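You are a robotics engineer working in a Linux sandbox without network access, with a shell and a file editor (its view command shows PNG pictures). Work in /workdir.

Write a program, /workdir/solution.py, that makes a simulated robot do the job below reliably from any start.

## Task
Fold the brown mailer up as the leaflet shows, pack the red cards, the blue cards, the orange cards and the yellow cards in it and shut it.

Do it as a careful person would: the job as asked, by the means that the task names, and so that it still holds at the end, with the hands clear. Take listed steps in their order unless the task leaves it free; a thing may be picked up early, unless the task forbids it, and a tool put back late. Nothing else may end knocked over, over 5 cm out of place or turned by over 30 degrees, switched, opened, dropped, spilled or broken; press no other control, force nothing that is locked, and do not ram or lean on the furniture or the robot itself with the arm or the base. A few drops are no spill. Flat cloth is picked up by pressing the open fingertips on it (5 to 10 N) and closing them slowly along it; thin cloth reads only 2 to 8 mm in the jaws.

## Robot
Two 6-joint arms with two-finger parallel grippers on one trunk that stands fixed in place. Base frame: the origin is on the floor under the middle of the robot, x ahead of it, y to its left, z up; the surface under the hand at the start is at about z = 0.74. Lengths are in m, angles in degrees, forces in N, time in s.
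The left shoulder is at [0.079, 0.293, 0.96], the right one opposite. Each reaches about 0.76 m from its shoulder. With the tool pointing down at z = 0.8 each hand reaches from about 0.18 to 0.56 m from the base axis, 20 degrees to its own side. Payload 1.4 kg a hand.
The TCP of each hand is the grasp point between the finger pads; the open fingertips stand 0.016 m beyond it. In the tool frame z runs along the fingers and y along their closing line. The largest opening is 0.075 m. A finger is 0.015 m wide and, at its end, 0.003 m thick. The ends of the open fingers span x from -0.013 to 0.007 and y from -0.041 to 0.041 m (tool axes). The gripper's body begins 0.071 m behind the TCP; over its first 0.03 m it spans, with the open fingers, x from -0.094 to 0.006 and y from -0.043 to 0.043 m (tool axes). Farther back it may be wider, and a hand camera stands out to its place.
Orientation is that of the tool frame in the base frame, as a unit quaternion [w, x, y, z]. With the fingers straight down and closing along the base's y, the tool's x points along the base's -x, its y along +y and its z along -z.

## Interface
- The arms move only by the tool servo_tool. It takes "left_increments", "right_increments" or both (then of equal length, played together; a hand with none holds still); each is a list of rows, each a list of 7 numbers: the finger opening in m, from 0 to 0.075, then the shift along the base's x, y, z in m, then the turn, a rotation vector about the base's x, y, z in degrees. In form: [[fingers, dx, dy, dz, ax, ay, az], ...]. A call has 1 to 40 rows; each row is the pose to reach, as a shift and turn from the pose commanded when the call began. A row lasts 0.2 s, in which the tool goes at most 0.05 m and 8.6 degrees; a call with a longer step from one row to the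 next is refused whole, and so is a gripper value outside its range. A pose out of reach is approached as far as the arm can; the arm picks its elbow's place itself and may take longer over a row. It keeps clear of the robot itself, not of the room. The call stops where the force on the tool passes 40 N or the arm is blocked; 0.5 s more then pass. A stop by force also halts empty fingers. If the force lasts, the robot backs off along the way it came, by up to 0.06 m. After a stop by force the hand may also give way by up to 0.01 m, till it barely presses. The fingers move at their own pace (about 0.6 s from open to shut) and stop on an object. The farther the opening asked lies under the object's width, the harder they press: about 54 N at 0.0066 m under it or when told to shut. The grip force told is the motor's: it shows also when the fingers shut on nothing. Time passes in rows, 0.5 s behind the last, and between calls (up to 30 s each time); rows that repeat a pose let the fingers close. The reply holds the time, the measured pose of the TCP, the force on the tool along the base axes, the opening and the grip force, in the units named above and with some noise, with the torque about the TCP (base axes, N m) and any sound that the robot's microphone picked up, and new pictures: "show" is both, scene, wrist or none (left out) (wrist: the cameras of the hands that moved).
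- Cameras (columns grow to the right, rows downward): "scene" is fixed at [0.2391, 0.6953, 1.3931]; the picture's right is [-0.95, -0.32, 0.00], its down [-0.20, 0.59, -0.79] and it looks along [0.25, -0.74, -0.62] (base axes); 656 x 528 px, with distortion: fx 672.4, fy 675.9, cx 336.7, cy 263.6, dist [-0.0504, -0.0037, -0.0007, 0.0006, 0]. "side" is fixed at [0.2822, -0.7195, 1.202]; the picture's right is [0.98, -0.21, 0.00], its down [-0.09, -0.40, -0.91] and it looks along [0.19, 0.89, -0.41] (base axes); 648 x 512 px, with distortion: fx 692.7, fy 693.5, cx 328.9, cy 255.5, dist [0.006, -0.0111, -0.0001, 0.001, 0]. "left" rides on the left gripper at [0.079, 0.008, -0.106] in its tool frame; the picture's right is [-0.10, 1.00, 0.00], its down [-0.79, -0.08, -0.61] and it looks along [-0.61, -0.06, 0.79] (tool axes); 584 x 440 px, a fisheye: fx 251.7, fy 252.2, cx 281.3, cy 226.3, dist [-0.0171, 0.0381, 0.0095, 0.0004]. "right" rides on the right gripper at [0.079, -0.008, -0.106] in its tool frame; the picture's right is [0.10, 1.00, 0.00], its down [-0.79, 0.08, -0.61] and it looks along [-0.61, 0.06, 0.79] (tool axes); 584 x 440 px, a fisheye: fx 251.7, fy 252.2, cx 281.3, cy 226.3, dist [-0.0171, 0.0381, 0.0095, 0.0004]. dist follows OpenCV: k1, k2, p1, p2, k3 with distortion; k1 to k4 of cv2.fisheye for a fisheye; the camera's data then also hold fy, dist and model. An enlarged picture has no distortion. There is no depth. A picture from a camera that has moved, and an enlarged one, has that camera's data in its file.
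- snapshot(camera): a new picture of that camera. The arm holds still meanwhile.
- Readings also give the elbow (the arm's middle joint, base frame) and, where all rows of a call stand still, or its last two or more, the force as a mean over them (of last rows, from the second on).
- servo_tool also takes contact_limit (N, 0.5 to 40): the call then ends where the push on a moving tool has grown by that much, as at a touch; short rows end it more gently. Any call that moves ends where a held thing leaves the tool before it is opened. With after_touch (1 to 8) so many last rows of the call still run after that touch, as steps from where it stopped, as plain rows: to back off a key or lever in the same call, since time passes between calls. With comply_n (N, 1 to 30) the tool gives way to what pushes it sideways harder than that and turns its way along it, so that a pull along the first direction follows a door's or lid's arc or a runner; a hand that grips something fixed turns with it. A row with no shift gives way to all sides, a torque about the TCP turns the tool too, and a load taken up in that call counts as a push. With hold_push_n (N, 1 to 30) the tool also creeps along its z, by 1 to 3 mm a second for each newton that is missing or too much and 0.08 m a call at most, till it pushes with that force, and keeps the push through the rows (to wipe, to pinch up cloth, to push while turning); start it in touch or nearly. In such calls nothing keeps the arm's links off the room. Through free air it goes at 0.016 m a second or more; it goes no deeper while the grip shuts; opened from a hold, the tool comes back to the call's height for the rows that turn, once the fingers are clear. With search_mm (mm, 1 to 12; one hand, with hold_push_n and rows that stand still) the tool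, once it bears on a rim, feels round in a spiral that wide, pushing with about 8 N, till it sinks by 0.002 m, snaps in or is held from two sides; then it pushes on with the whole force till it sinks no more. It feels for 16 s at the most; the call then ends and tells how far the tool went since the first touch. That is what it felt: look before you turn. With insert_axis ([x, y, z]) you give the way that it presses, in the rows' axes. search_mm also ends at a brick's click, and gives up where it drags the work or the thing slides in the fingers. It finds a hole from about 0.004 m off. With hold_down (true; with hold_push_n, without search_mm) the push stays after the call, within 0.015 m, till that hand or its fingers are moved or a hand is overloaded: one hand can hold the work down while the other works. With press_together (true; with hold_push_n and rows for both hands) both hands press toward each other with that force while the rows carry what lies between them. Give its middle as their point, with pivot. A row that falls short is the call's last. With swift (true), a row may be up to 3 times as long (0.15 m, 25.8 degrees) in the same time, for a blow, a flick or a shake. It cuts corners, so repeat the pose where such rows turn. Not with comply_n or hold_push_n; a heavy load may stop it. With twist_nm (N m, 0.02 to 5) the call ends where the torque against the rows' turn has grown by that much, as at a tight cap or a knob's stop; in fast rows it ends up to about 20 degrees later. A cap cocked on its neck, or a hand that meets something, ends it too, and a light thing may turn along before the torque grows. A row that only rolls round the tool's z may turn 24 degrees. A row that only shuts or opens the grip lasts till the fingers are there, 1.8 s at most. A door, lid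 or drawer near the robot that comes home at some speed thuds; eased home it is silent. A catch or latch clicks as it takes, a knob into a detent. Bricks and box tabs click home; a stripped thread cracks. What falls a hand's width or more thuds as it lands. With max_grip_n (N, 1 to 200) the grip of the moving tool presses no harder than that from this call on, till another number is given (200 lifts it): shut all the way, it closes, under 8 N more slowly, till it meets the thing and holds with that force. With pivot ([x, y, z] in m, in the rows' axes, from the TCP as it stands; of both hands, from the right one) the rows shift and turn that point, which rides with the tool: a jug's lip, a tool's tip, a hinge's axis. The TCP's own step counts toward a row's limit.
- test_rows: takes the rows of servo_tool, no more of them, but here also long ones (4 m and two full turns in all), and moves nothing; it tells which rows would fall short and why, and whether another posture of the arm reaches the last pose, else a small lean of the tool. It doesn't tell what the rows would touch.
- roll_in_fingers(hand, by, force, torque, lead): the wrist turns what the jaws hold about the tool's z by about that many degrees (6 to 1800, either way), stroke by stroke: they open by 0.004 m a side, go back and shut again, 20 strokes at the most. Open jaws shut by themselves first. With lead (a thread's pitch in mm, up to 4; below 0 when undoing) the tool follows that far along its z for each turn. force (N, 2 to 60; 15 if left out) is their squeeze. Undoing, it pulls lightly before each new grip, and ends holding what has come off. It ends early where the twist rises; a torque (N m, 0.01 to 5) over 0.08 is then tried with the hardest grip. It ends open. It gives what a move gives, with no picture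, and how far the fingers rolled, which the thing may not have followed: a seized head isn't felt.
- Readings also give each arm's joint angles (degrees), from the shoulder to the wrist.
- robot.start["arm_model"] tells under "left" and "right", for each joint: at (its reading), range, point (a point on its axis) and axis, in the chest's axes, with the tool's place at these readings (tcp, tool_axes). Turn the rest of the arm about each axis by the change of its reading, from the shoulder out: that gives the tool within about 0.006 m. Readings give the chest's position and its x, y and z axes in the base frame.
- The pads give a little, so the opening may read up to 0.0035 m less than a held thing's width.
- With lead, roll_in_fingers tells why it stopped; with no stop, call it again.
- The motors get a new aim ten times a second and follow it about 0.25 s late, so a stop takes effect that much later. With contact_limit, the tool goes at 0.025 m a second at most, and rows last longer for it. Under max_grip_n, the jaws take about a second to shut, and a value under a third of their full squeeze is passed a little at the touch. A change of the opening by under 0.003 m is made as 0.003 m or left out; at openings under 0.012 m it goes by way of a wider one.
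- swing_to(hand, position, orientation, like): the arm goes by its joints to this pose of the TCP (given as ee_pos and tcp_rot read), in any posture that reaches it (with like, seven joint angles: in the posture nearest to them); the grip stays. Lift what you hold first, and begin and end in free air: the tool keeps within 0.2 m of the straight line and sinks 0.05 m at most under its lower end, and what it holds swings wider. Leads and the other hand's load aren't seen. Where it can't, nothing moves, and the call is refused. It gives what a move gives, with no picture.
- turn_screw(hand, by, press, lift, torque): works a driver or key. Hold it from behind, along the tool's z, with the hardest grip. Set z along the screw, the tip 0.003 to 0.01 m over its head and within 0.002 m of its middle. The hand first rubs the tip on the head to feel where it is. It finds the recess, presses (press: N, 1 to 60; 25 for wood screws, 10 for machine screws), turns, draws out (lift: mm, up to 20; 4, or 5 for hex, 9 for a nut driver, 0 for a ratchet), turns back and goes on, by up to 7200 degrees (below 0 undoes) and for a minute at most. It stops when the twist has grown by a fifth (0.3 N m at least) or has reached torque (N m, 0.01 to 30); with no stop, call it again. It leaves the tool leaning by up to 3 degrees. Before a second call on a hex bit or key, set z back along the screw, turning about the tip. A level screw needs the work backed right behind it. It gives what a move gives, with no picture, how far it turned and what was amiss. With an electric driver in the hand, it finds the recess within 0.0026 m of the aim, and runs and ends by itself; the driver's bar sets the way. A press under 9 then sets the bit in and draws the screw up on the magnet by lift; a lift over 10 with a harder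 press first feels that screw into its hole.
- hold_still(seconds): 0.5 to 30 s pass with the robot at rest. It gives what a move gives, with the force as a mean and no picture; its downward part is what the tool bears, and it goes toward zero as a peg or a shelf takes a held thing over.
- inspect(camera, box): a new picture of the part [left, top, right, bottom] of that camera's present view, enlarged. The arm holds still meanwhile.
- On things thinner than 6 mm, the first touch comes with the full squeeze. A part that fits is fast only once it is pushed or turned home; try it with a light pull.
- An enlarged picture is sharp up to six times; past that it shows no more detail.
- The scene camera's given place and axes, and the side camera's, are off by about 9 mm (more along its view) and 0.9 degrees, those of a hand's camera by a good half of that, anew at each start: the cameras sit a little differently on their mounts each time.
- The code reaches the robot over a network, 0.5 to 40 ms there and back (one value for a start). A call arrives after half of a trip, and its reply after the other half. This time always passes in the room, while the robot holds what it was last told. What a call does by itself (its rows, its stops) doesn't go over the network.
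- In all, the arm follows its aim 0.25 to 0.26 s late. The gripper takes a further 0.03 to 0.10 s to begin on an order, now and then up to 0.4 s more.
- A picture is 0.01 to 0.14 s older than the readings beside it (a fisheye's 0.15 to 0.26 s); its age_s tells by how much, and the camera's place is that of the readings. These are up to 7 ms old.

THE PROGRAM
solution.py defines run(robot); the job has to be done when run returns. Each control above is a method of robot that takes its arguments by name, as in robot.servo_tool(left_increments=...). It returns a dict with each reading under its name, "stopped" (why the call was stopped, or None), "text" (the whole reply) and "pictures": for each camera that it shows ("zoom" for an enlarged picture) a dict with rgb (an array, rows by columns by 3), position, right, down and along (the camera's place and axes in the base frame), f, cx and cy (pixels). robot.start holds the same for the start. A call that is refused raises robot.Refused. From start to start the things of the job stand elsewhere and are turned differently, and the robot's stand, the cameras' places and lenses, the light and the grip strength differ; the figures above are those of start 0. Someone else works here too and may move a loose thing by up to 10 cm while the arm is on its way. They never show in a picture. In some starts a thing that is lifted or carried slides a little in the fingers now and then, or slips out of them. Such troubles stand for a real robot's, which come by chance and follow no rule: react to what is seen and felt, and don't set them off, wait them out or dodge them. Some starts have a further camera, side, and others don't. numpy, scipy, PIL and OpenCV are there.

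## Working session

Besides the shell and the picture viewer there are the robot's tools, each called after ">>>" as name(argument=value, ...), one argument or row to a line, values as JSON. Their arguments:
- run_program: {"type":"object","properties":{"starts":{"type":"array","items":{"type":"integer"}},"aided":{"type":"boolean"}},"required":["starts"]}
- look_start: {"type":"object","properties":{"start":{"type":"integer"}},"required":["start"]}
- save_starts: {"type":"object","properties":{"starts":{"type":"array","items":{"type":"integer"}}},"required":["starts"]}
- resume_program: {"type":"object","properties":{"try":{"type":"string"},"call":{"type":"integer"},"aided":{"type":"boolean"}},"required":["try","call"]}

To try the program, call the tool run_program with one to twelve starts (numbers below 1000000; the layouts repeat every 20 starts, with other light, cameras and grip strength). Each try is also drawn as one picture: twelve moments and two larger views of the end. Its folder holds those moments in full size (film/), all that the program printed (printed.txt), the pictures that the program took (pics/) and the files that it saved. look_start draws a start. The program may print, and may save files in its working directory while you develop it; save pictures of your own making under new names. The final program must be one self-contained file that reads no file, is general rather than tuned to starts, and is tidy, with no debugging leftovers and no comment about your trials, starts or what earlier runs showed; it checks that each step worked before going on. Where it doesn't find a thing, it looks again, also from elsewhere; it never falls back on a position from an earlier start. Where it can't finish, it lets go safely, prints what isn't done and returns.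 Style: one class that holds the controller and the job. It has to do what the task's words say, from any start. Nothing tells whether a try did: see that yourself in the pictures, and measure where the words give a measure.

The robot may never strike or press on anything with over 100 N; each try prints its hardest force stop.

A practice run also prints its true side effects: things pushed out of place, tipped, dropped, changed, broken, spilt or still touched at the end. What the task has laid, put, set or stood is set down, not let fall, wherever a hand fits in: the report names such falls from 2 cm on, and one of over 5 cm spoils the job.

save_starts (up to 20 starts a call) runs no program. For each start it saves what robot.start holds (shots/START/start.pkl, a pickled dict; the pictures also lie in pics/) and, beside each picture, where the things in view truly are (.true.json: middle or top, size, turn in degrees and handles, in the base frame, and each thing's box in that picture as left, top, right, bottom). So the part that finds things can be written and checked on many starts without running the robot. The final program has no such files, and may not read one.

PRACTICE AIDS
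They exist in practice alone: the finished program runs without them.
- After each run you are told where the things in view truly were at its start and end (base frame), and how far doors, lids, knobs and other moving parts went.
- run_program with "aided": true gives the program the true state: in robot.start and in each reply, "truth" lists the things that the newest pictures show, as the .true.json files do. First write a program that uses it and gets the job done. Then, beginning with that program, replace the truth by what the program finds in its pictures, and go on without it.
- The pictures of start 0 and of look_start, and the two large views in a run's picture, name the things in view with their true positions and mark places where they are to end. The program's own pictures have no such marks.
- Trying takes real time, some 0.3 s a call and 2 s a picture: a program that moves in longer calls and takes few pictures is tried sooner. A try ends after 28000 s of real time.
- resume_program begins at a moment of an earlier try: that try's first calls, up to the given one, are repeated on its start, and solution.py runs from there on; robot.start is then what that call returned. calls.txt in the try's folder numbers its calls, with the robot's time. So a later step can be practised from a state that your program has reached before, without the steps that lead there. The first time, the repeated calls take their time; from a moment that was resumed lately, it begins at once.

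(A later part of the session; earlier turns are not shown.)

```bash
cd /workdir && cat src/30_fold*
```

```text
    # ---- Holding ----

    def place(self, way):
        return apply(inv(self.box) @ way.pose, TIP)

    def raised(self, way, height):
        """The way point lifted to a height, and drawn in where the arm is stretched."""
        return self.shifted(way, max(0, height - self.place(way)[2]) * (W - np.clip(way.pose[0, 3] / 150 - 3.2, 0, 0.7) * U))

    def route(self, s, way, height, wide=None):
        """Way points that rise to a height, go round the mailer that wide, and come down to the way point."""
        ways = [self.raised(self.goal[s], height), self.raised(way, height)]
        if wide:
            ways[1:1] = [self.shifted(w, max(0, wide - s * self.place(w)[1]) * s * V) for w in ways]
        return ways + [way]

    def hold_down(self, s, spot, R, slant=20, force=20.0):
        way = self.way([*spot, HALF], R, 0, CORNER)
        self.move({s: self.route(s, self.shifted(way, 16 * W - slant * U), 75) + [self.shifted(way, 9 * W)]})
        self.press(s, way, force)

    def press(self, s, way, force):
        """Presses down with a force, or with less where the arm's reading of it nears the limit."""
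        self.move({s: [way, self.shifted(way, push=-16 * W)]}, speed=60)
        reading = np.linalg.norm(self.reading[HAND[s] + '_wrist_force'])
        self.note('press', reading) if reading > 22 else 0
        self.move({s: self.shifted(way, push=-min(force, 16 + max(0, 31 - reading)) * W)}, speed=60)

    def lift_off(self, s, slant=12):
        here = self.shifted(self.goal[s])
        self.move({s: [here, here, self.shifted(here, 12 * W)]}, speed=80)
        above = self.shifted(here, 75 * W - slant * U)
        aside = self.shifted(above, max(0, 130 - s * self.place(here)[1]) * s * V)
        self.move({s: [self.shifted(here, 18 * W - slant * U), above, aside]})

    def park(self, *hands, ahead=0):
        """Takes hands up beside the mailer, where their cameras see all of it."""
        x, y = np.clip(self.box[:2, 3], (300, -60), (400, 70))
        ways = {}
        for s in hands:
            R = lean(s, 0, 25, 50 + ahead / 2)
            ways[s] = self.route(s, Way(pose(R, [x - 20 + ahead, y + s * 165, TABLE + 150] - R @ TIP), 75, np.zeros(3)), 150)
        self.move(ways, speed=160, rest=1)
        for s in hands:
            self.settle(s, 3.5, 150)

    # ---- Creasing ----

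    def pinch_up(self, s, edge, inward, R, length, force, angle):
        """Raises a flat panel with one hand: one fingertip presses on the card beyond the crease while
        the other squeezes the panel's edge and rolls it up. Tells whether the edge stayed on the pad."""
        across, stride = V * np.sign(inward @ R[:, 1]), (length + 74) / 2
        foot = edge + stride * inward + HALF * W

        def at(a, grip, push=0.0, on_foot=0.7):
            reach = foot - edge - length * ((1 - cos(a)) * inward + sin(a) * W) + HALF * W
            span = 75 if grip == 75 else np.linalg.norm(reach)
            roll = rot(np.cross(W, inward) * np.arctan2(-reach[2], reach @ inward))
            way = self.way(foot, roll @ R, grip, CORNER + across * span / 2, -push * W)
            return way._replace(at=CORNER + across * span * (on_foot - 0.5))

        self.move({s: self.route(s, self.shifted(at(0, 75), 10 * W), 75)})
        self.settle(s)
        self.move({s: [at(0, 75), at(0, 75, force)]}, speed=50, rest=1)
        for on_foot in (0.7, 0.78, 0.86, 0.94):  # eases the outer finger till it slides to the edge
            self.move({s: at(0, 20, force, on_foot)}, speed=400, rest=7, max_grip_n=0.55 * force)
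            first = self.opening(s)
            self.note('ease', on_foot * 100, first) if on_foot > 0.7 or first > stride else 0
            if first < stride + 1:
                break
        if first > length:
            self.move({s: [at(a, 20, force) for a in np.linspace(0, angle, 5)[1:]]}, speed=18, rest=2)
        held = first > length and self.opening(s) > length - 6
        self.note('pinch', first, self.opening(s), self.tip(s, CORNER - across * self.opening(s) / 2)[2])
        self.move({s: self.goal[s]._replace(grip=75)}, speed=400, rest=3, max_grip_n=200)
        loose = self.shifted(self.goal[s])
        self.move({s: [loose, self.shifted(loose, 12 * W - 6 * inward), self.shifted(at(8, 75), 40 * W - 8 * inward)]}, speed=80)
        return held

    def bend(self, s, panel, at, first, most, limit=14.0, by_side=True, by_edge=0, braced=False):
        """Folds a crease with the way points at(angle), where the finger lies over the panel's side edge
        or its far edge. The arm is soft, so at each step it pushes as hard as it was pushed back at
        the last, square to the contact so as not to slip. Up to the angle `by_edge` the pad bears on
        the bare edge, and leads by force rather than by place. Where the work is `braced`, the hand
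        that holds it pushes against the other. Gives the angle reached."""
        axis, reached, force, hold = PANELS[panel].axis, first, 0.0, self.goal[-s]
        self.move({s: at(first)}, speed=60)
        for _ in range(30):
            step, extra = (5, 1.2) if reached < by_edge else (np.clip((most - reached) / 3, 5, 12), 0)
            angle = reached + step
            way, T = at(angle), panel_poses({**self.angles, panel: angle})[panel]
            normal, outward = T[:3, 2], T[:3, :3] @ np.cross(W, axis)
            edge = outward if by_side else T[:3, :3] @ axis
            finger = unit(np.cross(np.cross(edge, self.box[:3, :3].T @ way.pose[:3, 2]), edge))
            push = unit(normal - 0.1 * outward - 0.8 * min(0, normal @ finger) * finger)
            ways = {s: self.shifted(way, push=(force + extra) * push)}
            if braced:
                ways[-s] = hold._replace(push=hold.push - ways[s].push * (0.7, 0.7, 0))
            self.move(ways, speed=70)
            lever = (apply(inv(T), self.place(way)) - PANELS[panel].point) @ np.cross(W, axis)
            lag = (self.place(way) - self.tip(s)) @ push / (push @ normal)
            reached, force = max(reached, angle - np.degrees(lag / max(lever, 35))), max(0, self.load(s) @ push)
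            self.angles[panel] = max(first, 0.654 * reached - 8)
            self.trace(panel, reached, force, T[:3, :3].T @ (self.tip(s) - self.place(way)))
            if reached > most - 3 or force > limit:
                break
        return reached

    def set_crease(self, s, panel, at, first, most, rest, away, **options):
        """Folds a crease, holds it so that it springs back less, and takes the finger away."""
        hold = self.goal[-s]
        most = self.bend(s, panel, at, first, most, **options)
        self.move({s: self.goal[s]._replace(push=0.75 * self.goal[s].push),
                   -s: hold._replace(push=(hold.push + self.goal[-s].push) / 2)})
        self.peek('pressed', at=(100, 0, 20))
        self.dwell()
        back = [at(a) for a in np.linspace(max(most, rest), rest, 7)]
        self.move({s: back + [self.shifted(back[-1], away)], -s: hold}, speed=80)

    def fold_over(self, s, panel, crease, length, R, hold, most):
        """Gets a pad behind a panel's raised edge and folds the panel over while the other hand holds:
        first by its edge, then by its face."""
        inward, first = np.cross(PANELS[panel].axis, W), max(12, self.angles[panel] - 15)
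        pad, slope = TIP - V * 20 * np.sign(inward @ R[:, 1]), np.degrees(np.arcsin(inward @ R[:, 2]))
        lowest = np.clip(length * sin(self.angles[panel]) - 11, 2, 8)

        def at(a):
            along, normal = sin(a) * W - cos(a) * inward, -sin(a) * inward - cos(a) * W
            bite = 14 * (sin(slope) * inward - cos(slope) * W if a < 90 - slope else -along)
            place = crease + length * along + HALF * normal + bite
            return self.way(place + max(0, lowest - place[2]) * W, R, 40, pad)

        above, behind = self.shifted(at(first), 25 * W - 18 * inward), self.shifted(at(first), 4 * W - 10 * inward)
        self.move({s: self.route(s, above, 45) + [behind]}, speed=90)
        self.hold_down(-s, **hold)
        self.move({s: self.shifted(at(first), -6 * inward)}, speed=60)
        self.set_crease(s, panel, at, first, most, 60, 48 * W - 8 * inward, by_side=False, by_edge=40, braced=True)
        self.lift_off(-s)

    def dwell(self):
        """Card that is held folded springs back less."""
        self.reading = self.robot.hold_still(seconds=30)

    def make_room(self, s):
        """Takes the other hand out to its own side."""
        other = self.goal[-s]
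        rise, shift = max(0, 85 - self.place(other)[2]) * W, max(0, 190 + s * self.place(other)[1]) * -s * V
        self.move({-s: [self.shifted(other, rise), self.shifted(other, rise + shift)]})

    def pinch_panel(self, name, s, edge, inward, R, length, force, angle):
        self.arrange()
        self.make_room(s)
        first = max(0, self.angles.get(name, 0))
        held = self.pinch_up(s, edge, inward, R, length, force, min(45, angle - first))
        self.angles[name] = first + (12 if held else 3)
        self.look(name)

    def lift_panel(self, name, least, *pinch):
        """Gets a flat panel's edge off the table, so that a finger finds room under it."""
        self.insist(lambda: self.angles.get(name, 0) > least, lambda _: self.pinch_panel(name, *pinch),
                    'a panel does not come off the table', 5)

    def crease_wing(self, s, most):
        name = 'wing', s
        self.lift_panel(name, 6, s, np.array([200, s * 130, 0]), -s * V, lean(s, 0, 33), 48, 20, 36)
        hold = dict(spot=(185, -s * 26), R=lean(-s, 22, 25))
        self.fold_over(s, name, np.array([200, s * 82, 0]), 48, lean(s, 20, 33), hold, most)
        self.look(name)

    def lift_side(self, s):
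        self.lift_panel(('inner', s), 8.5, s, np.array([0, s * 213.2, 0]), -s * V, lean(s, 0, 15), 59, 20, 45)

    def crease_front_wall(self, s, most):
        """This long crease gives way with a snap: a second pinch takes it past that, before the soft arm pushes it."""
        near = self.nearer_hand()
        pinch = near, np.array([-121.7, near * 40, 0]), U, lean(near, 0, 20, 90), 57.7, 26
        self.lift_panel('front', 6, *pinch, 40)
        if self.angles['front'] < 20:
            self.pinch_panel('front', *pinch, self.angles['front'] + 42)
        hold = dict(spot=(23, -s * 30), R=lean(-s, -2, 36, 90), slant=0, force=25)
        self.fold_over(s, 'front', np.array([-64, s * 22, 0]), 57.7, lean(s, -18, 38, 90), hold, most)
        self.angles.update({('front ear', s): -8, ('front ear', -s): -8})
        self.look('front', ('front ear', s), ('front ear', -s))

    def slide(self, target):
        """Draws the blank over the table with a fingertip on each side wall, or on the base where that is
        raised; but not so far that a finger would press beyond the table's edge."""
        def point(s):
            if self.angles.get(('outer', s), 0) > 20:
                return np.array([-14, s * 34, HALF])
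            x = apply(self.box, s * 135 * V)[0]
            return np.array([np.clip(max(285 - x, min(self.edge + 50 - target[0, 3], 400 - x)), 10, 52), s * 135, HALF])

        def spot(s, box, height=0.0, push=(0, 0, 0)):
            R = lean(s, 0, 4, 80) if point(s)[0] > 0 else box[:3, :3] @ lean(s, 0, 28, 84)
            return Way(pose(R, apply(box, point(s) + height * W) - R @ TIP), 0, np.array(push, float))

        press, short = -13 * W, max(0, *(self.edge + 45 - apply(target, point(s))[0] for s in HAND))
        target = pose(np.eye(3), short * U) @ target
        self.move({s: self.route(s, spot(s, self.box, 9), 75) for s in HAND})
        self.move({s: [spot(s, self.box), spot(s, self.box, 0, press)] for s in HAND}, speed=40, rest=1)
        drag = {s: press + 6 * unit((spot(s, target).pose - spot(s, self.box).pose)[:3, 3] + 1e-6) for s in HAND}
        track = [blend(self.box, target, t) for t in np.linspace(0, 1, 5)]
        self.move({s: [spot(s, box, 0, drag[s]) for box in track] for s in HAND}, speed=60, rest=1)
        self.catch_up(*HAND)
        self.move({s: [spot(s, target, 0, press), spot(s, target), spot(s, target, 75)] for s in HAND}, speed=80)
        self.box = target

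    def sweep(self, panel, angle, spot, R, gap=0.0, grip=0.0, finger=(1, -1)):
        """The way point behind a panel whose crease is at that angle."""
        return self.against({**self.angles, panel: angle}, panel, spot, R, grip, finger, gap)

    def above_table(self, way, height=1.5):
        low = apply(inv(self.box) @ way.pose, finger_points(way.grip))[:, 2].min()
        return way._replace(pose=self.shifted(way, max(0, height - HALF - low) * W).pose)

    def wing_grip(self, s, grip=0.0, back=0.0, pitch=0.0, rise=0.0, force=0.0):
        """The way point astride an upright wing, for the back wall's angle and the lid's pitch; the force bends the wall."""
        lid = panel_poses({'back': back, 'lid': pitch - back})['lid']
        place = apply(lid, (148, s * (82 + 15 * cos(self.angles['wing', s])), 19.5 + rise))
        way = self.way(place, lid[:3, :3] @ lean(s), grip, np.zeros(3), force * (cos(back) * W - sin(back) * U))
        return way._replace(at=apply(inv(way.pose) @ self.box @ lid, (105, s * (82 - 35 * sin(back)), 0)))

    def crease_flap(self, s, most):
        """One hand lifts a flat lid by its wing, so that the other gets a finger under the flap."""
        def at(a, gap=0.0):
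            spot = np.interp(a, [25, 90], [285, 280]), s * np.interp(a, [15, 50, 150], [60, 57, 52])
            R = lean(s, np.interp(a, [50, 130], [62, 45]), 18)
            return self.above_table(self.sweep('flap', a, spot, R, gap, 60, (s,)))

        first = max(15, self.angles.get('flap', 0))
        start = at(first, gap=1)
        self.move({s: self.route(s, self.shifted(start, 22 * s * V + 5 * W), 75, 130)})
        if self.angles.get('flap', 0) < 15:
            self.move({-s: self.route(-s, self.wing_grip(-s, 40, rise=58), 62) + [self.wing_grip(-s, 40)]})
            self.move({-s: self.wing_grip(-s)}, speed=60, rest=4)
            self.move({-s: self.wing_grip(-s, pitch=2.5, rise=15)}, speed=60, rest=1)
            self.peek('lifted', at=(200, 0, 20))
            self.move({s: start}, speed=50, rest=1)
            self.peek('under', at=(200, 0, 20))
            self.move({-s: [self.wing_grip(-s, grip, pitch=2, rise=9) for grip in (0, 30)]}, speed=60, rest=2)
            self.peek('freed', at=(200, 0, 20))
            self.move({-s: self.wing_grip(-s, 30, rise=62)})
        self.hold_down(-s, (197, s * 15), lean(-s, 28, 28), slant=0, force=24)
        self.peek('held', at=(200, 0, 20))
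        self.set_crease(s, 'flap', at, first, most, 45, 50 * s * V + 50 * W, by_edge=CFG.get('be', 50), braced=True)
        self.lift_off(-s)
        self.look('flap')

    def crease_back_wall(self, s, most):
        """Takes the lid by a wing and carries it over the base, nearly level: that folds the back wall
        forward and the lid back, out of the hands' way. Then draws the blank to its next station."""
< truncated lines 253-354 >
..., 12)
        self.move({s: [behind(90, *stage) for stage in stages] + [self.on_wall(s, 12)]}, speed=40, rest=1)
        self.show(s, 'over')
        _, v, w = self.tip(s, TIP - s * V * 21)
        on_top = s * v < 84 and w > 43 or MOCK
        self.angles.update({outer: 50, top: 50, inner: 65} if on_top else {outer: 45})
        return on_top

    def latch_side(self, s):
        """The far hand leaves its hold and pinches the side wall flat; the near hand presses the tabs
        into their slots. Tells whether they clicked."""
        def astride(v, w, down=0.0, gap=0.0):
            grip = 94.8 - v + gap
            return self.way((-16, s * v, w), lean(s, 0, 34), grip, TIP - s * V * grip / 2, -down * W)

        loose, self.heard = self.shifted(self.goal[-s]), []
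        free = loose._replace(grip=30) if self.place(loose)[2] > 10 else loose
        rising = [self.shifted(free, rise * W) for rise in (15, 85 - self.place(loose)[2])]
        self.move({-s: [loose, loose, free, free, *rising, astride(20, 85, gap=-30), astride(62, 76, gap=10)]}, speed=80)
        self.show(s, 'above')
        self.settle(-s)
        self.move({-s: [astride(62, 50, 2, 8), astride(63, 38, 6, 3), astride(65, 24, 4, 1), astride(68, 9, 3, 1)],
                   s: [self.on_wall(s, down) for down in (12, 12, 8, 4)]}, speed=40, rest=1)
        for down in (9, 15, 21):
            if self.tip(-s)[2] > 16:
                self.show(s, 'stuck')
                self.move({-s: astride(66, 9, down, 2)}, speed=40, rest=2)
        self.show(s, 'down')
        self.move({-s: [astride(68, 9, 3, 1), astride(76, 8, 1), astride(85.8, 8)], s: self.on_wall(s, 1)}, speed=30)
        for rest in (3, 10):
            for force, grip in ((3, 0), (16, 0), (20, 12), (25, 12), (29, 12)):
                self.move({s: self.on_wall(s, force), -s: self.goal[-s]._replace(grip=grip)}, speed=60, rest=rest)
                self.show(s, 'press %d' % force)
                if len(self.heard) > 1 and grip or self.opening(-s) < 5 or CFG.get('fail', 0) and force == 16 and CFG.pop('fail'):
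                    return bool(self.heard)
        return bool(self.heard)

    def build_side(self, s):
        self.arrange()
        if self.angles.get(('outer', s), 0) < 20:
            self.crease_ears([s], 76)
        if self.locked:
            self.hold_base(-s)
        else:
            self.hold_ear(-s)
            self.stand_front(s)
            self.look('front', hands=[s])
        if not self.raise_side(s):
            raise Stopped('a side wall did not come up')
        latched = self.latch_side(s) or MOCK
        free = self.shifted(self.goal[-s], grip=30 if latched else 60)
        self.move({-s: free, s: self.on_wall(s, 6)}, speed=100, rest=3, max_grip_n=200)
        self.move({-s: [self.shifted(free, 70 * W - 16 * U), self.shifted(free, 75 * W - 16 * U - 120 * s * V)]}, speed=80)
        loose = self.on_wall(s, 0)
        self.move({s: [loose, loose, self.shifted(loose, 9 * W + 8 * s * V), self.shifted(loose, 25 * W + 70 * s * V)]}, speed=80)
        walls = 'front', 'back', *((name, s) for name in ('outer', 'top', 'inner', 'front ear', 'back ear'))
        if latched:
            self.locked.update(dict.fromkeys(walls, 90))
            self.angles.update(self.locked)
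        self.look(*(name for name in walls if name not in self.locked), 'lid')

    def wall_grip(self, s, ahead, grip, rise=0.0, down=0.0):
        return self.way((-27 - rise / 4, s * 90, 42 + rise), lean(s, 0, ahead), grip, TIP, -down * W)

    def hold_side(self, s):
        self.move({s: self.route(s, self.wall_grip(s, 25, 30, 35), 85) + [self.wall_grip(s, 25, 30)]})
        self.move({s: self.wall_grip(s, 25, 0)}, speed=80, rest=3)

    def carry_box(self, s, station):
        self.hold_side(s)
        self.box = station
        self.move({s: self.wall_grip(s, 25, 0)}, speed=60, rest=2)
        self.move({s: self.wall_grip(s, 25, 30)}, speed=80, rest=2)

    def lid_push(self, s, a, gap=0.0):
        spot = np.interp(a, [-30, 10], [208, 225]), s * np.interp(a, [-20, 30], [62, 30])
        return self.sweep('lid', a, spot, lean(s, np.interp(a, [0, 30, 70], [58, 50, 35]), 12), gap)

    def raise_lid(self, s, most=28):
        """One hand holds a side wall while the other swings the lid up and past upright."""
        first = self.angles['lid']
        start, free, held = self.lid_push(s, first, gap=8), self.wall_grip(-s, 52, 30), self.wall_grip(-s, 52, 0)
        self.move({-s: free, s: self.route(s, self.shifted(start, 50 * s * V), 85, 170) + [start]})
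        self.move({-s: [held, held, self.shifted(held, push=-8 * W)]}, speed=80, rest=2)
        self.bend(s, 'lid', partial(self.lid_push, s), first, most, 6)
        self.peek('raised', half=150, at=(0, 0, 80))
        self.move({s: [self.lid_push(s, most), self.lid_push(s, -10)]}, speed=80)
        above = self.shifted(free, 26 * W - 24 * U)
        self.move({-s: [held, free, free, above, self.shifted(above, 8 * W - 60 * s * V)]}, speed=80)
        self.angles['lid'] = 3

    def hold_wall(self, s, force=24):
        way = self.way((-8, s * 91, 59.8), lean(s, 32, 10), 0, CORNER + s * 2.5 * V)
        self.move({s: [self.shifted(way, 20 * W + 50 * s * V), self.shifted(way, 7 * W)]}, speed=80, rest=1)
        self.settle(s)
        self.press(s, way, force)

    def bend_lid(self, s, most=76):
        self.set_crease(s, 'lid', partial(self.lid_push, s), 0, most, 22, 50 * W + 60 * s * V, limit=6)
        self.angles['lid'] = min(self.angles['lid'], 26)

    def ridge_grip(self, s, lid, flap, grip, out):
        """The way point with one fingertip on the lid and the other on the flap, astride their crease."""
        poses = panel_poses({**self.angles, 'lid': lid, 'flap': flap})
        (along, _, up), (down, _, front) = -poses['lid'][:3, :3].T, poses['flap'][:3, :3].T * [[1], [1], [-1]]
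        R = lean(s, out, 28, 90)
        span = grip * R[:, 1] * np.sign(R[0, 1])
        behind, _ = np.linalg.lstsq(np.c_[along, -down], span + HALF * (front - up), rcond=None)[0]
        return self.way(apply(poses['lid'], (246.6, 0, 0)) + behind * along + HALF * up - span / 2, R, grip, CORNER)

    def lead_lid(self, s, hold, *stages):
        """Leads lid and flap through stages of their grip: at each, the soft arm pushes as hard as it was
        pushed back, and the hand at the way point `hold` pushes against it."""
        for way in [self.ridge_grip(s, *stage) for stage in stages]:
            for _ in range(4):
                push = self.load(s) * (1, 0, 1)
                pushing = self.shifted(way, push=push * 11 / max(11, np.linalg.norm(push)))
                self.move({s: pushing, -s: hold._replace(push=hold.push - pushing.push * (0.7, 0.7, 0))}, speed=40)
                if np.linalg.norm(self.lag(s)[::2]) < 4:
                    break

    def shut_lid(self, s):
        """Pinches the flap in, leads it down behind the front wall, and presses the lid home."""
        def show(tag):
            self.note(self.tip(s) - self.place(self.goal[s]), self.load(s))
            self.peek(tag, half=130, at=(0, 0, 80))

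        hold, start = self.goal[-s], self.ridge_grip(s, self.angles['lid'], max(62, self.angles['flap']), 50, 5)
        self.move({s: self.route(s, self.shifted(start, 25 * W), 175)})
        self.move({s: start}, speed=40)
        self.lead_lid(s, hold, (45, 75, 47, 0), (50, 90, 45, -5), (54, 102, 43, -10), (57, 112, 42, -13))
        show('bent in')
        if self.angles['lid'] < 45 and not (self.load(s)[0] > 1.2 or MOCK):
            raise Stopped('the lid slipped out of the fingers')
        self.lead_lid(s, hold, (63, 112, 42, -15), (68, 112, 42, -15))
        show('at wall')
        self.lead_lid(s, hold, (73, 106, 42, -15), (77, 98, 42, -13), (79, 88, 44, -9))
        show('entered')

        def on_lid(a, force, out=3):
            R = lean(s, out, 28, 90)
            lid = panel_poses({**self.angles, 'lid': a})['lid']
            return self.way(apply(lid, (209, 0, -HALF)), R, 60, CORNER + V * np.sign(R[0, 1]) * 30, force * lid[:3, 2])

        self.move({s: on_lid(80, 4, -5), -s: hold}, speed=40, rest=2)
        show('let go')
        for force in (5, 9, 14):
            self.move({s: on_lid(90, force)}, speed=40, rest=3)
            show('press %d' % force)
            if self.lag(s)[2] > 14:
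                raise Stopped('the finger is not on the lid')
        self.dwell()
        up = self.shifted(on_lid(90, 0), 80 * W + 20 * U)
        self.move({s: [on_lid(90, 0), up, self.shifted(up, 190 * s * V)]}, speed=60)
        self.angles.update(dict.fromkeys(('lid', 'flap', ('wing', LEFT), ('wing', RIGHT)), 90))
        self.peek('shut', half=150, at=(0, 0, 80))

    # ---- The job ----

    def insist(self, done, attempt, failure, tries=4):
        for count in range(tries):
            if done():
                return
            try:
                attempt(count)
            except Stopped as stop:
                self.note('STOPPED', stop)
                self.back_off()
                self.look(*self.loose_creases())
        if failure and not done():
            raise Setback(failure)

    def back_off(self):
        """Sets a held pack down, lets go, and draws the hands back along their fingers and up."""
        for s in HAND:
            if self.goal[s].grip == 0 and self.holds_pack(s):
                with suppress(Stopped):
                    self.move({s: self.shifted(self.goal[s], (4 - self.tip(s)[2]) * W)}, speed=25, contact_limit=6)
        for _ in range(3):
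            loose = {s: Way(self.tool(s), min(75, self.opening(s) + 12), np.zeros(3)) for s in HAND}
            back = {s: way._replace(pose=way.pose @ pose(np.eye(3), -35 * W)) for s, way in loose.items()}
            up = {s: self.shifted(way, max(0, 120 - self.place(way)[2]) * W) for s, way in back.items()}
            with suppress(Stopped):
                self.move(loose, speed=80, rest=3, max_grip_n=200)
                self.move({s: [back[s], up[s]] for s in HAND}, speed=60)
                return

    def at_station(self):
        off, (shift, angle) = inv(self.station) @ self.box, (36, 10) if self.locked else (14, 4)
        return np.linalg.norm(off[:2, 3]) < shift and off[0, 0] > cos(angle)

    def arrange(self):
        """Brings the mailer to its station, and clears the table round it while a side wall lies flat."""
        built = [s for s in HAND if ('outer', s) in self.locked]

        def attempt(_):
            if built:
                self.carry_box(built[0], self.station)
            else:
                self.slide(self.station)
            self.look()
            clear()

        def clear():
            if len(built) < 2:
                self.clear_table()

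        clear()
        self.insist(self.at_station, attempt, 'the mailer does not slide into reach', 5)

    def crease(self, name, least, fold, most):
        """Folds a crease, farther each time, till it stays at the least angle."""
        def attempt(count):
            self.arrange()
            fold(most + 5 * count)

        self.insist(lambda: self.angles.get(name, 0) >= least, attempt, 'a crease does not stay folded')

    def crease_lid(self):
        self.crease(('wing', LEFT), 83, partial(self.crease_wing, LEFT), 155)
        self.crease('flap', 58, partial(self.crease_flap, RIGHT), 108)
        self.crease(('wing', RIGHT), 83, partial(self.crease_wing, RIGHT), 155)

    def crease_walls(self):
        self.station = self.borne
        self.crease('back', 55, partial(self.crease_back_wall, LEFT), 144)
        self.station = self.inland
        self.crease('front', 75, partial(self.crease_front_wall, RIGHT), 152)
        self.station = self.far
        for s in HAND:
            self.lift_side(s)

    def crease_ears(self, sides=HAND, least=86):
        for s in sides:
            for end, name in ((-1, 'front ear'), (1, 'back ear')):
                self.crease((name, s), least, partial(self.crease_ear, s, end), 157)

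    def build_sides(self, sides=(RIGHT, LEFT)):
        for s in sides:
            self.insist(lambda: ('outer', s) in self.locked, lambda _: self.build_side(s), 'a side wall does not latch')

    def pack_all(self):
        def attempt(colour, count):
            if colour not in self.packs or count % 4 == 3:
                self.packs.pop(colour, None)
                self.look_inside()
                self.park(*HAND)
                self.find_packs([view for *_, view in self.tour(LOOKOUTS[-5:])])
                self.look()
                return
            self.arrange()
            T = self.packs[colour]
            handy, taken = self.handy(self.side_of(T)), grown(footprint(panel_corners(self.box, self.angles)), 50)
            approach = grown(footprint([[T[:2, 3], T[:2, 3] - (120, 0), handy]]), 45)
            if self.pack(colour):
                return
            if self.shift_pack(colour, taken, handy) or self.evict(taken | approach, [colour]):
                self.look()
            else:
                self.packs.pop(colour)
                self.ground[GRID[..., 0] > 200] *= 0.88  # the heights are guessed on the safe side

        for colour in COLOURS:
            self.insist(lambda: colour in self.packed, partial(attempt, colour), f'the {colour} cards are not in the mailer', 11)
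            self.insist(lambda: not self.misplaced(), lambda count: self.tidy(self.misplaced()[-(count % 2)]), None, 3)

    def close_box(self):
        def swing_up(_):
            self.carry_box(LEFT, self.station)
            self.raise_lid(RIGHT)
            self.look('lid')

        def shut(_):
            self.hold_wall(LEFT)
            self.look('lid', hands=[RIGHT])
            if self.angles['lid'] < 20:
                self.bend_lid(RIGHT)
                self.look('lid', hands=[RIGHT])
            self.shut_lid(RIGHT)
            self.lift_off(LEFT, slant=0)
            self.dwell()
            self.look('lid')

        self.station = pose(turn(W, -22), self.far[:3, 3])
        self.insist(lambda: self.angles['lid'] > -10 and self.at_station(), swing_up, 'the lid does not stay up')
        self.insist(lambda: self.angles['lid'] > 86, shut, 'the lid does not stay shut', 5)

    def fold_up(self):
        self.survey(self.calibrate())
        self.look()
        self.crease_lid()
        self.crease_walls()
        self.crease_ears()
        self.build_sides()

    def run(self):
        steps = {'folding the mailer up': self.fold_up, 'packing the cards': self.pack_all, 'shutting the mailer': self.close_box}
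        for done, step in enumerate(steps.values()):
            try:
                step()
            except (Setback, self.robot.Refused) as reason:
                with suppress(self.robot.Refused):
                    self.back_off()
                print(f'Stopped: {reason}. Not done: {", ".join(list(steps)[done:])}.')
                return
        print('The mailer is folded up, packed and shut.')
```

```bash
cd /workdir && cat src/00_head.py src/05_vision.py
```

```text
"""Folds a roll-end mailer, packs four packs of cards in it and shuts it.

Lengths are in mm and angles in degrees, except joint angles (radians). The mailer's frame has its
origin in the middle of the base panel, u toward the lid, v to the left and w up.
"""
import re
from collections import namedtuple
from contextlib import suppress
from functools import partial
from itertools import islice, product

import cv2
import numpy as np
from scipy.optimize import least_squares, minimize
from scipy.spatial.transform import Rotation

LEFT, RIGHT = 1, -1
HAND = {LEFT: 'left', RIGHT: 'right'}
JOINTS = [0, 1, 3, 4, 5, 6]
U, V, W = np.eye(3)

SERVO_GIVE = np.radians([0.72, 0.72, 0.72, 5.3, 5.3, 5.3])  # per N m
DRIVE_GIVE = np.radians([0.0, 0.04, 0.14, 0.5, 0.5, 0.5])  # per N m, unseen by the encoders
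JOINT_LAG = np.radians([0.12, 0.3, 0.25, 0.2, 0.23, 0.14])  # from friction
BACKLASH = np.radians([0.12, 0, 0, 0, 0, 0])
LINK_WEIGHT = 9.81 * np.array([0.2, 1.47, 0.98, 0.47, 0.40, 0.75])
TIP = np.array([-3.0, 0.0, 16.0])
CORNER = np.array([3.0, 0.0, 16.0])  # of the fingertip, on the camera's side
# Balls that hold the gripper's body and its camera: x, y, z in the tool's frame, and the radius.
BULK = np.array([(90, 0, -118, 18), (45, 0, -125, 8), (-44, 0, -105, 28), (-44, 0, -135, 28), (-88, 0, -66, 10),
                 (-3, 38, -85, 10), (-3, -38, -85, 10), (-78, 35, -88, 10), (-78, -35, -88, 10)], float)
JOINT_MARGIN = np.radians([6, 6, 20, 6, 6, 6])
HALF = 1.5  # half the card's thickness
COLOURS = 'red', 'blue', 'orange', 'yellow'
PACK = np.array([34, 22.5, 9])  # half of a pack's size
TILTS = 22, 30, 10, 37, 0, -12, 26, 16  # of the hand along a pack that it takes
# How a hand may lean to draw a pack along: a fingertip that leans by more than 43 degrees slips.
DRAG_TILTS = ((0, 38, 0), (0, 38, 20), (0, 25, 0), (25, 25, 0), (0, 25, 70), (-33, 20, 90), (33, 20, 0), (0, 38, 45),
              (0, 41, 10), (-38, 0, 90), (-38, 0, 110), (38, 0, -45), (-41, 0, 105), (41, 0, -75), (35, 22, -40),
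              (-40, -8, 120))
# Each pack's place in the box, u and side, and how the hand rolls there to lean away from the nearer wall.
QUARTERS = dict(zip(COLOURS, [(30, LEFT, -16), (30, RIGHT, -16), (-26, LEFT, 11), (-26, RIGHT, 11)]))
PACKING_TILTS = 22, 28, 16  # of the hand, that keep it clear of the box's side walls
REACHES = 16, 12, 8, 6, 4, 3, 2, 2  # pixels searched for an edge, round by round
OUTLINE = 0.55  # the evidence of an edge that shows only as card against table
TABLE = 740.0
CELL = 4.0
GRID = np.stack(np.meshgrid(np.arange(80, 880, CELL), np.arange(-520, 520, CELL), TABLE, indexing='ij'), -1)[:, :, 0]
WORKTOP = GRID[50:140, 50:190]
GREEN = -0.04, 0.11, 100  # how red, how yellow and how bright the table top is

# Where a hand looks at the flat blank from: x, y, height, and how it leans out, ahead and swings.
LOOKOUTS = [(360, 230, 130, 40, 10, 0), (400, 160, 110, 0, -25, -55), (290, 0, 130, -15, -15, -55),
            (290, -30, 160, 0, 42, 0), (290, 150, 160, -25, 42, 0), (360, 160, 110, 55, 42, 30),
            (330, 80, 110, 0, -25, 115), (480, 80, 160, -15, 5, 115), (380, 120, 140, 0, 20, 80),
            (440, 230, 110, -25, 42, 60), (440, 270, 170, 0, 15, 0), (300, 290, 170, 0, 5, 0)]

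View = namedtuple('View', 'picture maps eye play')
Way = namedtuple('Way', 'pose grip push at', defaults=[np.zeros(3), TIP])
Fit = namedtuple('Fit', 'score box angles')
Panel = namedtuple('Panel', 'parent axis point outline')


def sin(a):
    return np.sin(np.radians(a))


def cos(a):
    return np.cos(np.radians(a))


def unit(v):
    return np.asarray(v, float) / np.linalg.norm(v)


def rot(v):
    return cv2.Rodrigues(np.asarray(v, float))[0]


def turn(axis, angle):
    return rot(np.asarray(axis) * np.radians(angle))


def rotvec(R):
    return Rotation.from_matrix(R).as_rotvec()


def pose(R, p):
    T = np.eye(4)
    T[:3, :3], T[:3, 3] = R, p
    return T


def inv(T):
    return pose(T[:3, :3].T, -T[:3, :3].T @ T[:3, 3])


def hinge(axis, point, radians):
    R = rot(np.asarray(axis) * radians)
    return pose(R, point - R @ point)


def apply(T, P):
    return np.asarray(P, float) @ T[:3, :3].T + T[:3, 3]


def blend(A, B, t):
    R = rot(t * rotvec(B[:3, :3] @ A[:3, :3].T)) @ A[:3, :3]
    return pose(R, A[:3, 3] + t * (B[:3, 3] - A[:3, 3]))


def lean(side, out=0.0, ahead=0.0, swing=0.0):
    """Fingers down and camera toward the robot; the wrist then leans `out` to its side, the fingers
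    point `ahead`, and the camera swings outward about the upright."""
    return turn(W, -side * swing) @ turn(U, -side * out) @ turn(V, 180 - ahead)


def inside(outline, P):
    x, y = P[:, 0, None], P[:, 1, None]
    a, b = outline, np.roll(outline, -1, 0)
    cross = (b[:, 0] - a[:, 0]) * (y - a[:, 1]) / (b[:, 1] - a[:, 1] + 1e-12) + a[:, 0]
    return (((a[:, 1] > y) != (b[:, 1] > y)) & (x < cross)).sum(1) % 2 == 1


def finger_points(grip, which=(1, -1)):
    """Points on the fingers' faces, in the tool's frame."""
    h = np.r_[np.arange(0, 40, 1.0), np.arange(40, 79, 3.0)][:, None]
    back = np.interp(h, [0, 48, 60, 66], [-9, -50, -72, -92])
    x = back + (3.5 - back) * np.linspace(0, 1, 7)
    thick = np.interp(h, [0, 26, 65], [2.5, 7, 23])
    faces = [np.broadcast_arrays(x, k * (grip / 2 + t), TIP[2] - h) for k in which for t in (0, thick)]
    return np.concatenate([np.stack(f, -1).reshape(-1, 3) for f in faces])


def blank_panels():
    panels = {}

    def add(name, parent, axis, point, outline):
        panels[name] = Panel(parent, axis, np.array(point, float), np.array(outline, float))

    def mirror(points):
        return [(u, -v) for u, v in points][::-1]

    notch = [(-121.7 + 11 * cos(a), 11 * sin(a)) for a in np.linspace(90, -90, 7)]
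    corner = [(278 + 20 * cos(a), 57 + 20 * sin(a)) for a in np.linspace(0, 90, 5)] + [(246.6, 77)]
    ear = [(67.3, 90), (120, 90), (117, 126), (104, 148.7), (71, 148.7), (67.3, 145)]
    half = [(61.2, 158.1), (58.5, 213.2), (46, 213.2), (43.5, 216.6), (24, 216.6), (21.5, 213.2)]
    wing = [(124, 82), (240, 82), (224, 130), (177, 130), (160, 122.3), (143, 111), (131, 98)]
    add('base', None, V, (0, 0, 0), [(-64, -93.3), (64, -93.3), (64, 93.3), (-64, 93.3)])
    add('front', 'base', V, (-64, 0, 0), [(-64, -90), (-64, 90), (-121.7, 90)] + notch + [(-121.7, -90)])
    add('back', 'base', -V, (64, 0, 0), [(64, -90), (122.3, -90), (122.3, 90), (64, 90)])
    add('lid', 'back', -V, (122.3, 0, 0), [(122.3, -82), (246.6, -82), (246.6, 82), (122.3, 82)])
    add('flap', 'lid', -V, (246.6, 0, 0), mirror(corner) + corner)
    for s in HAND:
        for name, parent, v, outline in (
                ('back ear', 'back', 90, ear),
                ('front ear', 'front', 90, [(-u, v) for u, v in ear][::-1]),
                ('outer', 'base', 93.3, [(-65.5, 93.3), (65.5, 93.3), (65.5, 151.3), (-65.5, 151.3)]),
                ('top', ('outer', s), 151.3, [(-61.5, 151.3), (61.5, 151.3), (61.2, 158.1), (-61.2, 158.1)]),
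                ('inner', ('top', s), 158.1, half + [(-u, v) for u, v in half][::-1]),
                ('wing', 'lid', 82, wing)):
            add((name, s), parent, s * U, (0, s * v, 0), outline if s > 0 else mirror(outline))
    return panels


PANELS = blank_panels()


def panel_poses(angles):
    """Where each panel's flat coordinates lie in the mailer's frame, for these crease angles."""
    poses = {None: np.eye(4)}
    for name, p in PANELS.items():
        poses[name] = poses[p.parent] @ hinge(p.axis, p.point, np.radians(angles.get(name, 0)))
    return poses


def rim(outline, step=5):
    """Points along an outline, and the outward direction at each."""
    points, normals = [], []
    for a, b in zip(outline, np.roll(outline, -1, 0)):
        count = max(1, round(np.linalg.norm(b - a) / step))
        normal = unit([b[1] - a[1], a[0] - b[0]])
        points += [a + (b - a) * (i + 0.5) / count for i in range(count)]
        normals += [-normal if inside(outline, ((a + b) / 2 + normal)[None])[0] else normal] * count
    return np.c_[points, np.zeros(len(points))], np.c_[normals, np.zeros(len(points))]


RIM, RIM_OUT = map(np.concatenate, zip(*(rim(p.outline) for p in PANELS.values())))
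RIM_PANEL = np.concatenate([[i] * len(rim(p.outline)[0]) for i, p in enumerate(PANELS.values())])


def frames(box, angles):
    poses = panel_poses(angles)
    return box @ np.array([poses[name] for name in PANELS])


def carried(poses, P):
    return np.einsum('nij,nj->ni', poses[:, :3, :3], P) + poses[:, :3, 3]


def first_hit(poses, eye, P, own):
    """How far behind each point the ray from the eye meets a panel other than the point's own."""
    behind = np.full(len(P), np.inf)
    for i, (T, panel) in enumerate(zip(poses, PANELS.values())):
        e, Q = apply(inv(T), eye), apply(inv(T), P)
        t = e[2] / (e[2] - Q[:, 2] + 1e-9)
        hit = e + t[:, None] * (Q - e)
        within = ((hit[:, :2] > panel.outline.min(0)) & (hit[:, :2] < panel.outline.max(0))).all(1)
        near = np.flatnonzero((own != i) & (t > 0) & within)
        near = near[inside(panel.outline, hit[near])]
        behind[near] = np.minimum(behind[near], (t[near] - 1) * np.linalg.norm(Q[near] - e, axis=1))
    return behind


def visible_rim(poses, eye, panels):
    """Of these panels' faces toward the eye, the rim points that show: their numbers and flat coordinates."""
    index = np.flatnonzero(np.isin(RIM_PANEL, panels))
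    own = RIM_PANEL[index]
    T = poses[own]
    facing = ((eye - carried(T, RIM[index])) * T[:, :3, 2]).sum(1) / np.linalg.norm(eye - carried(T, RIM[index]), axis=1)
    flat = RIM[index] + HALF * np.sign(facing)[:, None] * W
    shows = (np.abs(facing) > 0.15) & (first_hit(poses, eye, carried(T, flat - 3.5 * RIM_OUT[index]), own) > 0)
    for beyond in (1, 3):
        shows &= first_hit(poses, eye, carried(T, RIM[index] + beyond * RIM_OUT[index]), own) > 2.5
    return index[shows], flat[shows]


def project(picture, P):
    """The pixels of points in the camera's frame."""
    fisheye = picture.get('model') == 'fisheye'
    radius = np.hypot(P[..., 0], P[..., 1]) + 1e-9
    angle = np.minimum(np.arctan2(radius, P[..., 2]), 1.4 if fisheye else 0.85)
    t = angle if fisheye else np.tan(angle)
    t = t * np.polyval([*list(picture.get('dist', []))[:4 if fisheye else 2][::-1], 1], t * t)
    focal = picture['f'], picture.get('fy', picture['f'])
    return P[..., :2] * (t / radius)[..., None] * focal + (picture['cx'], picture['cy'])


def sample(image, pixels):
    return cv2.remap(image, np.float32(pixels), None, cv2.INTER_LINEAR).astype(np.float32)


def camera_pose(picture):
    axes = Rotation.from_matrix(np.c_[picture['right'], picture['down'], picture['along']])
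    return pose(axes.as_matrix(), 1000 * np.array(picture['position']))


def materials(picture):
    """A picture's masks of card, table and paper and of the packs' colours, and its shade and hue.
    The green table top tells the camera's colour cast; glare makes colours paler."""
    r, g, b = cv2.GaussianBlur(picture['rgb'].astype(np.float32), (0, 0), 0.7).transpose(2, 0, 1)
    red, yellow = (r - g) / (r + g + 8), (g - b) / (g + b + 8)
    top = sample(np.dstack([red, yellow, g]), project(picture, apply(inv(camera_pose(picture)), WORKTOP)))
    green = top[(top[..., 0] < 0.005) & (np.abs(top[..., 1] - 0.1) < 0.055) & (top[..., 2] > 50)] - GREEN
    cast = np.median(np.r_[green, np.zeros((100, 3))], 0).astype(np.float32)
    red, yellow = red - cast[0], yellow - cast[1]
    glare, bright = np.clip((r - 215) / 30, 0, 1), g > np.clip(135 + 1.3 * cast[2], 130, 200)
    lemon = (red > -0.04 * glare) & (red < 0.16) & (yellow > np.maximum(0.19, 0.22 + 0.9 * red + glare * (red - 0.08)))
    orange = (red > np.where(r > 140, 0.16 - 0.1 * glare, 0.24)) & (yellow > np.maximum(0.85 * red, 0.26 - 0.05 * glare)) & ~lemon
    masks = dict(card=(red > 0.02) & (red < 0.24) & (yellow > 0.09) & (yellow < 0.22 + 0.9 * red) & (r > 25) & ~orange,
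                 table=(red < 0.005) & (yellow > 0.02) & (yellow - red > 0.1) & (g > 25) & (r < 225),
                 paper=(np.abs(red - 0.02) < 0.05) & (np.abs(yellow - 0.03) < 0.06) & bright,
                 red=(red > 0.2) & (yellow < 0.65 * red), orange=orange, yellow=lemon,
                 blue=(red < -0.05) & (yellow < -0.04))
    return {'shade': np.dstack([np.log(r + 12), 1.5 * red]), **{name: np.uint8(mask) for name, mask in masks.items()}}


def pixels(view, P):
    return project(view.picture, apply(inv(view.eye), P))


def from_above(view, material, height):
    """A material's mask on the map's grid, at a height over the table."""
    return sample(view.maps[material], pixels(view, GRID + height * W))


def edge_evidence(view, poses, reach, panels=range(len(PANELS)), outline=0.0):
    """Searches the picture across each visible rim point for the end of a plain card face. Gives the
    points' numbers and flat coordinates, their pixels and normals, and the evidence in half pixels."""
    index, flat = visible_rim(poses, view.eye[:3, 3], panels)
    T, out = poses[RIM_PANEL[index]], RIM_OUT[index]
    at, along, beyond = (pixels(view, carried(T, flat + d)) for d in (0, np.cross(out, W), out))
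    normal = (along - at)[:, ::-1] * (1, -1)
    normal *= (np.sign((normal * (beyond - at)).sum(1)) / (np.linalg.norm(normal, axis=1) + 1e-9))[:, None]
    lines = at[:, None] + np.arange(-reach - 7, reach + 1.1, 0.5)[:, None] * normal[:, None]
    if not len(at):
        return index, flat, at, normal, np.zeros((0, 4 * reach + 1))
    shade, card, table = (sample(view.maps[name], lines) for name in ('shade', 'card', 'table'))
    step = np.linalg.norm(shade[:, 4:] - shade[:, :-4], axis=2)
    rough = np.max([step[:, i:i - 12] for i in range(7)], 0)
    evidence = np.tanh(np.maximum(0, step[:, 12:] - 1.2 * rough - 0.02) / 0.2)
    evidence = np.maximum(evidence, outline * card[:, 10:-6] * table[:, 16:])
    return index, flat, at, normal, (evidence - 0.3) * card[:, 8:-8] - 0.5 * table[:, 8:-8]


def support(views, box, angles, reach=1, **options):
    """For each rim point that the views should show, how well they do."""
    poses = frames(box, angles)
    return np.concatenate([edge_evidence(view, poses, reach, **options)[4].max(1) for view in views])


def agreement(views, box, angles):
    """The share of the mailer's edges that the views show, less much for each that has bare table in its place."""
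    evidence = support(views, box, angles, outline=OUTLINE)
    return ((evidence > 0.2).sum() - 6 * (evidence < -0.4).sum()) / max(1, len(evidence))


def nudged(T, x):
    return T @ pose(rot(np.radians(x[3:])), x[:3])


def refine(views, box, angles, play, loose, reaches):
    """Fits the mailer's place, the crease angles in `loose` and the cameras' poses to the pictures' edges.
    `play` and `loose` tell how far each may be off; gives all three anew."""
    spread = np.r_[play, list(loose.values()), np.ravel([np.repeat(view.play, 3) for view in views])]
    first = 3 + len(loose)

    def state(x):
        x = x * spread
        return (nudged(box, np.r_[x[:2], 0, 0, 0, x[2]]), {**angles, **{n: angles.get(n, 0) + d for n, d in zip(loose, x[3:])}},
                [view._replace(eye=nudged(view.eye, d)) for view, d in zip(views, x[first:].reshape(-1, 6))])

    def offsets(x, matches):
        *mailer, seen = state(x)
        poses = frames(*mailer)
        return np.concatenate([((pixels(view, carried(poses[own], flat)) - target) * normal).sum(1)
                               for view, (own, flat, target, normal) in zip(seen, matches)])

    x = np.zeros(len(spread))
    for reach in reaches:
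        *mailer, seen = state(x)
        matches = []
        for view in seen:
            index, flat, at, normal, evidence = edge_evidence(view, frames(*mailer), reach)
            shifts = np.linspace(-reach, reach, evidence.shape[1])
            peak = shifts[(evidence - 0.3 * np.abs(shifts) / reach).argmax(1)]
            weights = np.maximum(0, evidence) ** 2 * (np.abs(shifts - peak[:, None]) <= 1.5)
            good = weights.max(1) > 0.01
            target = at[good] + normal[good] * (weights[good] @ shifts / weights[good].sum(1))[:, None]
            matches.append((RIM_PANEL[index[good]], flat[good], target, normal[good]))
        error = offsets(x, matches)
        J = np.array([offsets(x + d, matches) - error for d in 1e-4 * np.eye(len(x))]).T / 1e-4
        step, scale = np.zeros(len(x)), max(0.7, reach / 4)
        for _ in range(6):
            weights = 0.4 / scale ** 2 / (1 + ((error + J @ step) / scale) ** 2) ** 1.5
            step = -np.linalg.solve(J.T @ (J * weights[:, None]) + np.eye(len(x)), J.T @ (weights * error) + x)
        x += step
    return state(x)


def footprint(outlines):
    """A mask on the map's grid of what the hulls of these sets of points cover."""
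    mask = np.zeros(GRID.shape[:2], np.uint8)
    for outline in outlines:
        cells = (np.asarray(outline)[:, 1::-1] - GRID[0, 0, 1::-1]) / CELL
        cv2.fillConvexPoly(mask, cv2.convexHull(np.int32(np.round(16 * cells))), 1, shift=4)
    return mask


def panel_corners(box, angles):
    return [apply(T, np.c_[p.outline, np.zeros(len(p.outline))]) for T, p in zip(frames(box, angles), PANELS.values())]


def grown(mask, by):
    """The mask grown by so many mm, or shrunk where that is below zero."""
    if by < 0:
        return ~grown(mask == 0, -by)
    return cv2.distanceTransform(np.uint8(mask == 0), cv2.DIST_L2, 5) <= by / CELL


def find_shape(views, box, angles, turns, within):
    """The mailer's rough place near the given one, from its shape against the table."""
    n = int(within / CELL)
    seen = [np.pad(from_above(view, 'card', 2) - from_above(view, 'table', 2), n) for view in views]
    best = -np.inf, None
    for angle in turns:
        turned, scores = nudged(box, [0, 0, 0, 0, 0, angle]), 0
        for view, image in zip(views, seen):
            eye, corners = view.eye[:3, 3], panel_corners(turned, angles)
            shape = footprint([eye + (P - eye) * (eye[2] - TABLE - 2) / np.maximum(eye[2] - P[:, 2:], 30) for P in corners])
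            template = 0.4 * shape + 0.6 * (shape > grown(shape, -28)) - (grown(shape, 28) > shape)
            scores = scores + cv2.matchTemplate(image, np.float32(template), cv2.TM_CCORR)
        if scores.max() > best[0]:
            shift = CELL * (np.array(np.unravel_index(scores.argmax(), scores.shape)) - n)
            best = scores.max(), pose(np.eye(3), [*shift, 0]) @ turned
    return best[1]


def family(name):
    """The numbers of a panel and of all that hang on it."""
    return [list(PANELS).index(name)] + [i for child, p in PANELS.items() if p.parent == name for i in family(child)]


def scan_crease(views, box, angles, name):
    """The angle of a crease at which the pictures show its panels' edges best. The front wall and its
    flat ears are seen on edge, so there it counts for more if an edge is missing."""
    expected, doubt = angles.get(name, 0), 1.5 if name[0] == 'front ear' else 1
    tried = np.arange(min(expected - 45, -10), min(expected + 46, 96 if name == 'front' else 121), 2.5)
    evidence = (support(views, box, {**angles, name: a}, 2, panels=family(name)) for a in tried)
    return tried[np.argmax([np.minimum(e, doubt * e).sum() for e in evidence] - 0.03 * np.abs(tried - expected))]


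def pack_corners(T):
    return apply(T, PACK * [(x, y, z) for z in (1, -1) for x, y in ((1, 1), (1, -1), (-1, -1), (-1, 1))])


def covered(packs, margin=0):
    return grown(footprint(map(pack_corners, packs)), margin)


def pack_pixels(views, colour, T):
    """Of the pixels that a pack at that pose covers: how many have its colour, its label's, and a wrong one."""
    counts = np.zeros(3)
    for view in views:
        hull = cv2.convexHull(np.float32(pixels(view, pack_corners(T))))[:, 0]
        low = np.maximum(np.int32(hull.min(0)) - 2, 0)
        window = np.s_[low[1]:max(0, int(hull[:, 1].max()) + 3), low[0]:max(0, int(hull[:, 0].max()) + 3)]
        part = {name: image[window] for name, image in view.maps.items()}
        wrong = 0.3 * part['card'] + sum(part[name] for name in ('table', *COLOURS) if name != colour)
        if wrong.size:
            mask = cv2.fillConvexPoly(np.zeros(wrong.shape, np.uint8), np.int32(16 * (hull - low)), 255, cv2.LINE_AA, 4) / 255
            counts += [(mask * image).sum() for image in (part[colour], part['paper'], wrong)]
    return counts


def find_pack(views, colour, where):
    """The pose of the pack of that colour that lies flat within a mask of the map, or None."""
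    tint, label = (sum(from_above(view, name, 18) for view in views) for name in (colour, 'paper'))
    tint, label = cv2.GaussianBlur(tint, (0, 0), 4), cv2.GaussianBlur(label, (0, 0), 2.5)
    likely = where * (0.4 * tint + np.minimum(tint, label))
    spot = GRID[np.unravel_index(likely.argmax(), likely.shape)] + PACK[2] * W

    def at(x):
        return pose(turn(W, 2 * x[2]), spot + [x[0], x[1], 0])

    fits = [minimize(lambda x: pack_pixels(views, colour, at(x)) @ (-1, -0.7, 1), start, method='Nelder-Mead',
                     options=dict(initial_simplex=start + np.r_[np.zeros((1, 3)), 7 * np.eye(3)], xatol=0.2, fatol=2))
            for start in np.outer([0, 30, 60], W)]
    T = at(min(fits, key=lambda fit: fit.fun).x)
    tint, label, wrong = pack_pixels(views, colour, T)
    return T if tint > max(100, 1.2 * wrong, 0.4 * label) else None


def on_map(image, P):
    cells = np.clip(np.round((P[..., :2] - GRID[0, 0, :2]) / CELL).astype(int), 0, np.array(image.shape) - 1)
    return image[cells[..., 0], cells[..., 1]]
```

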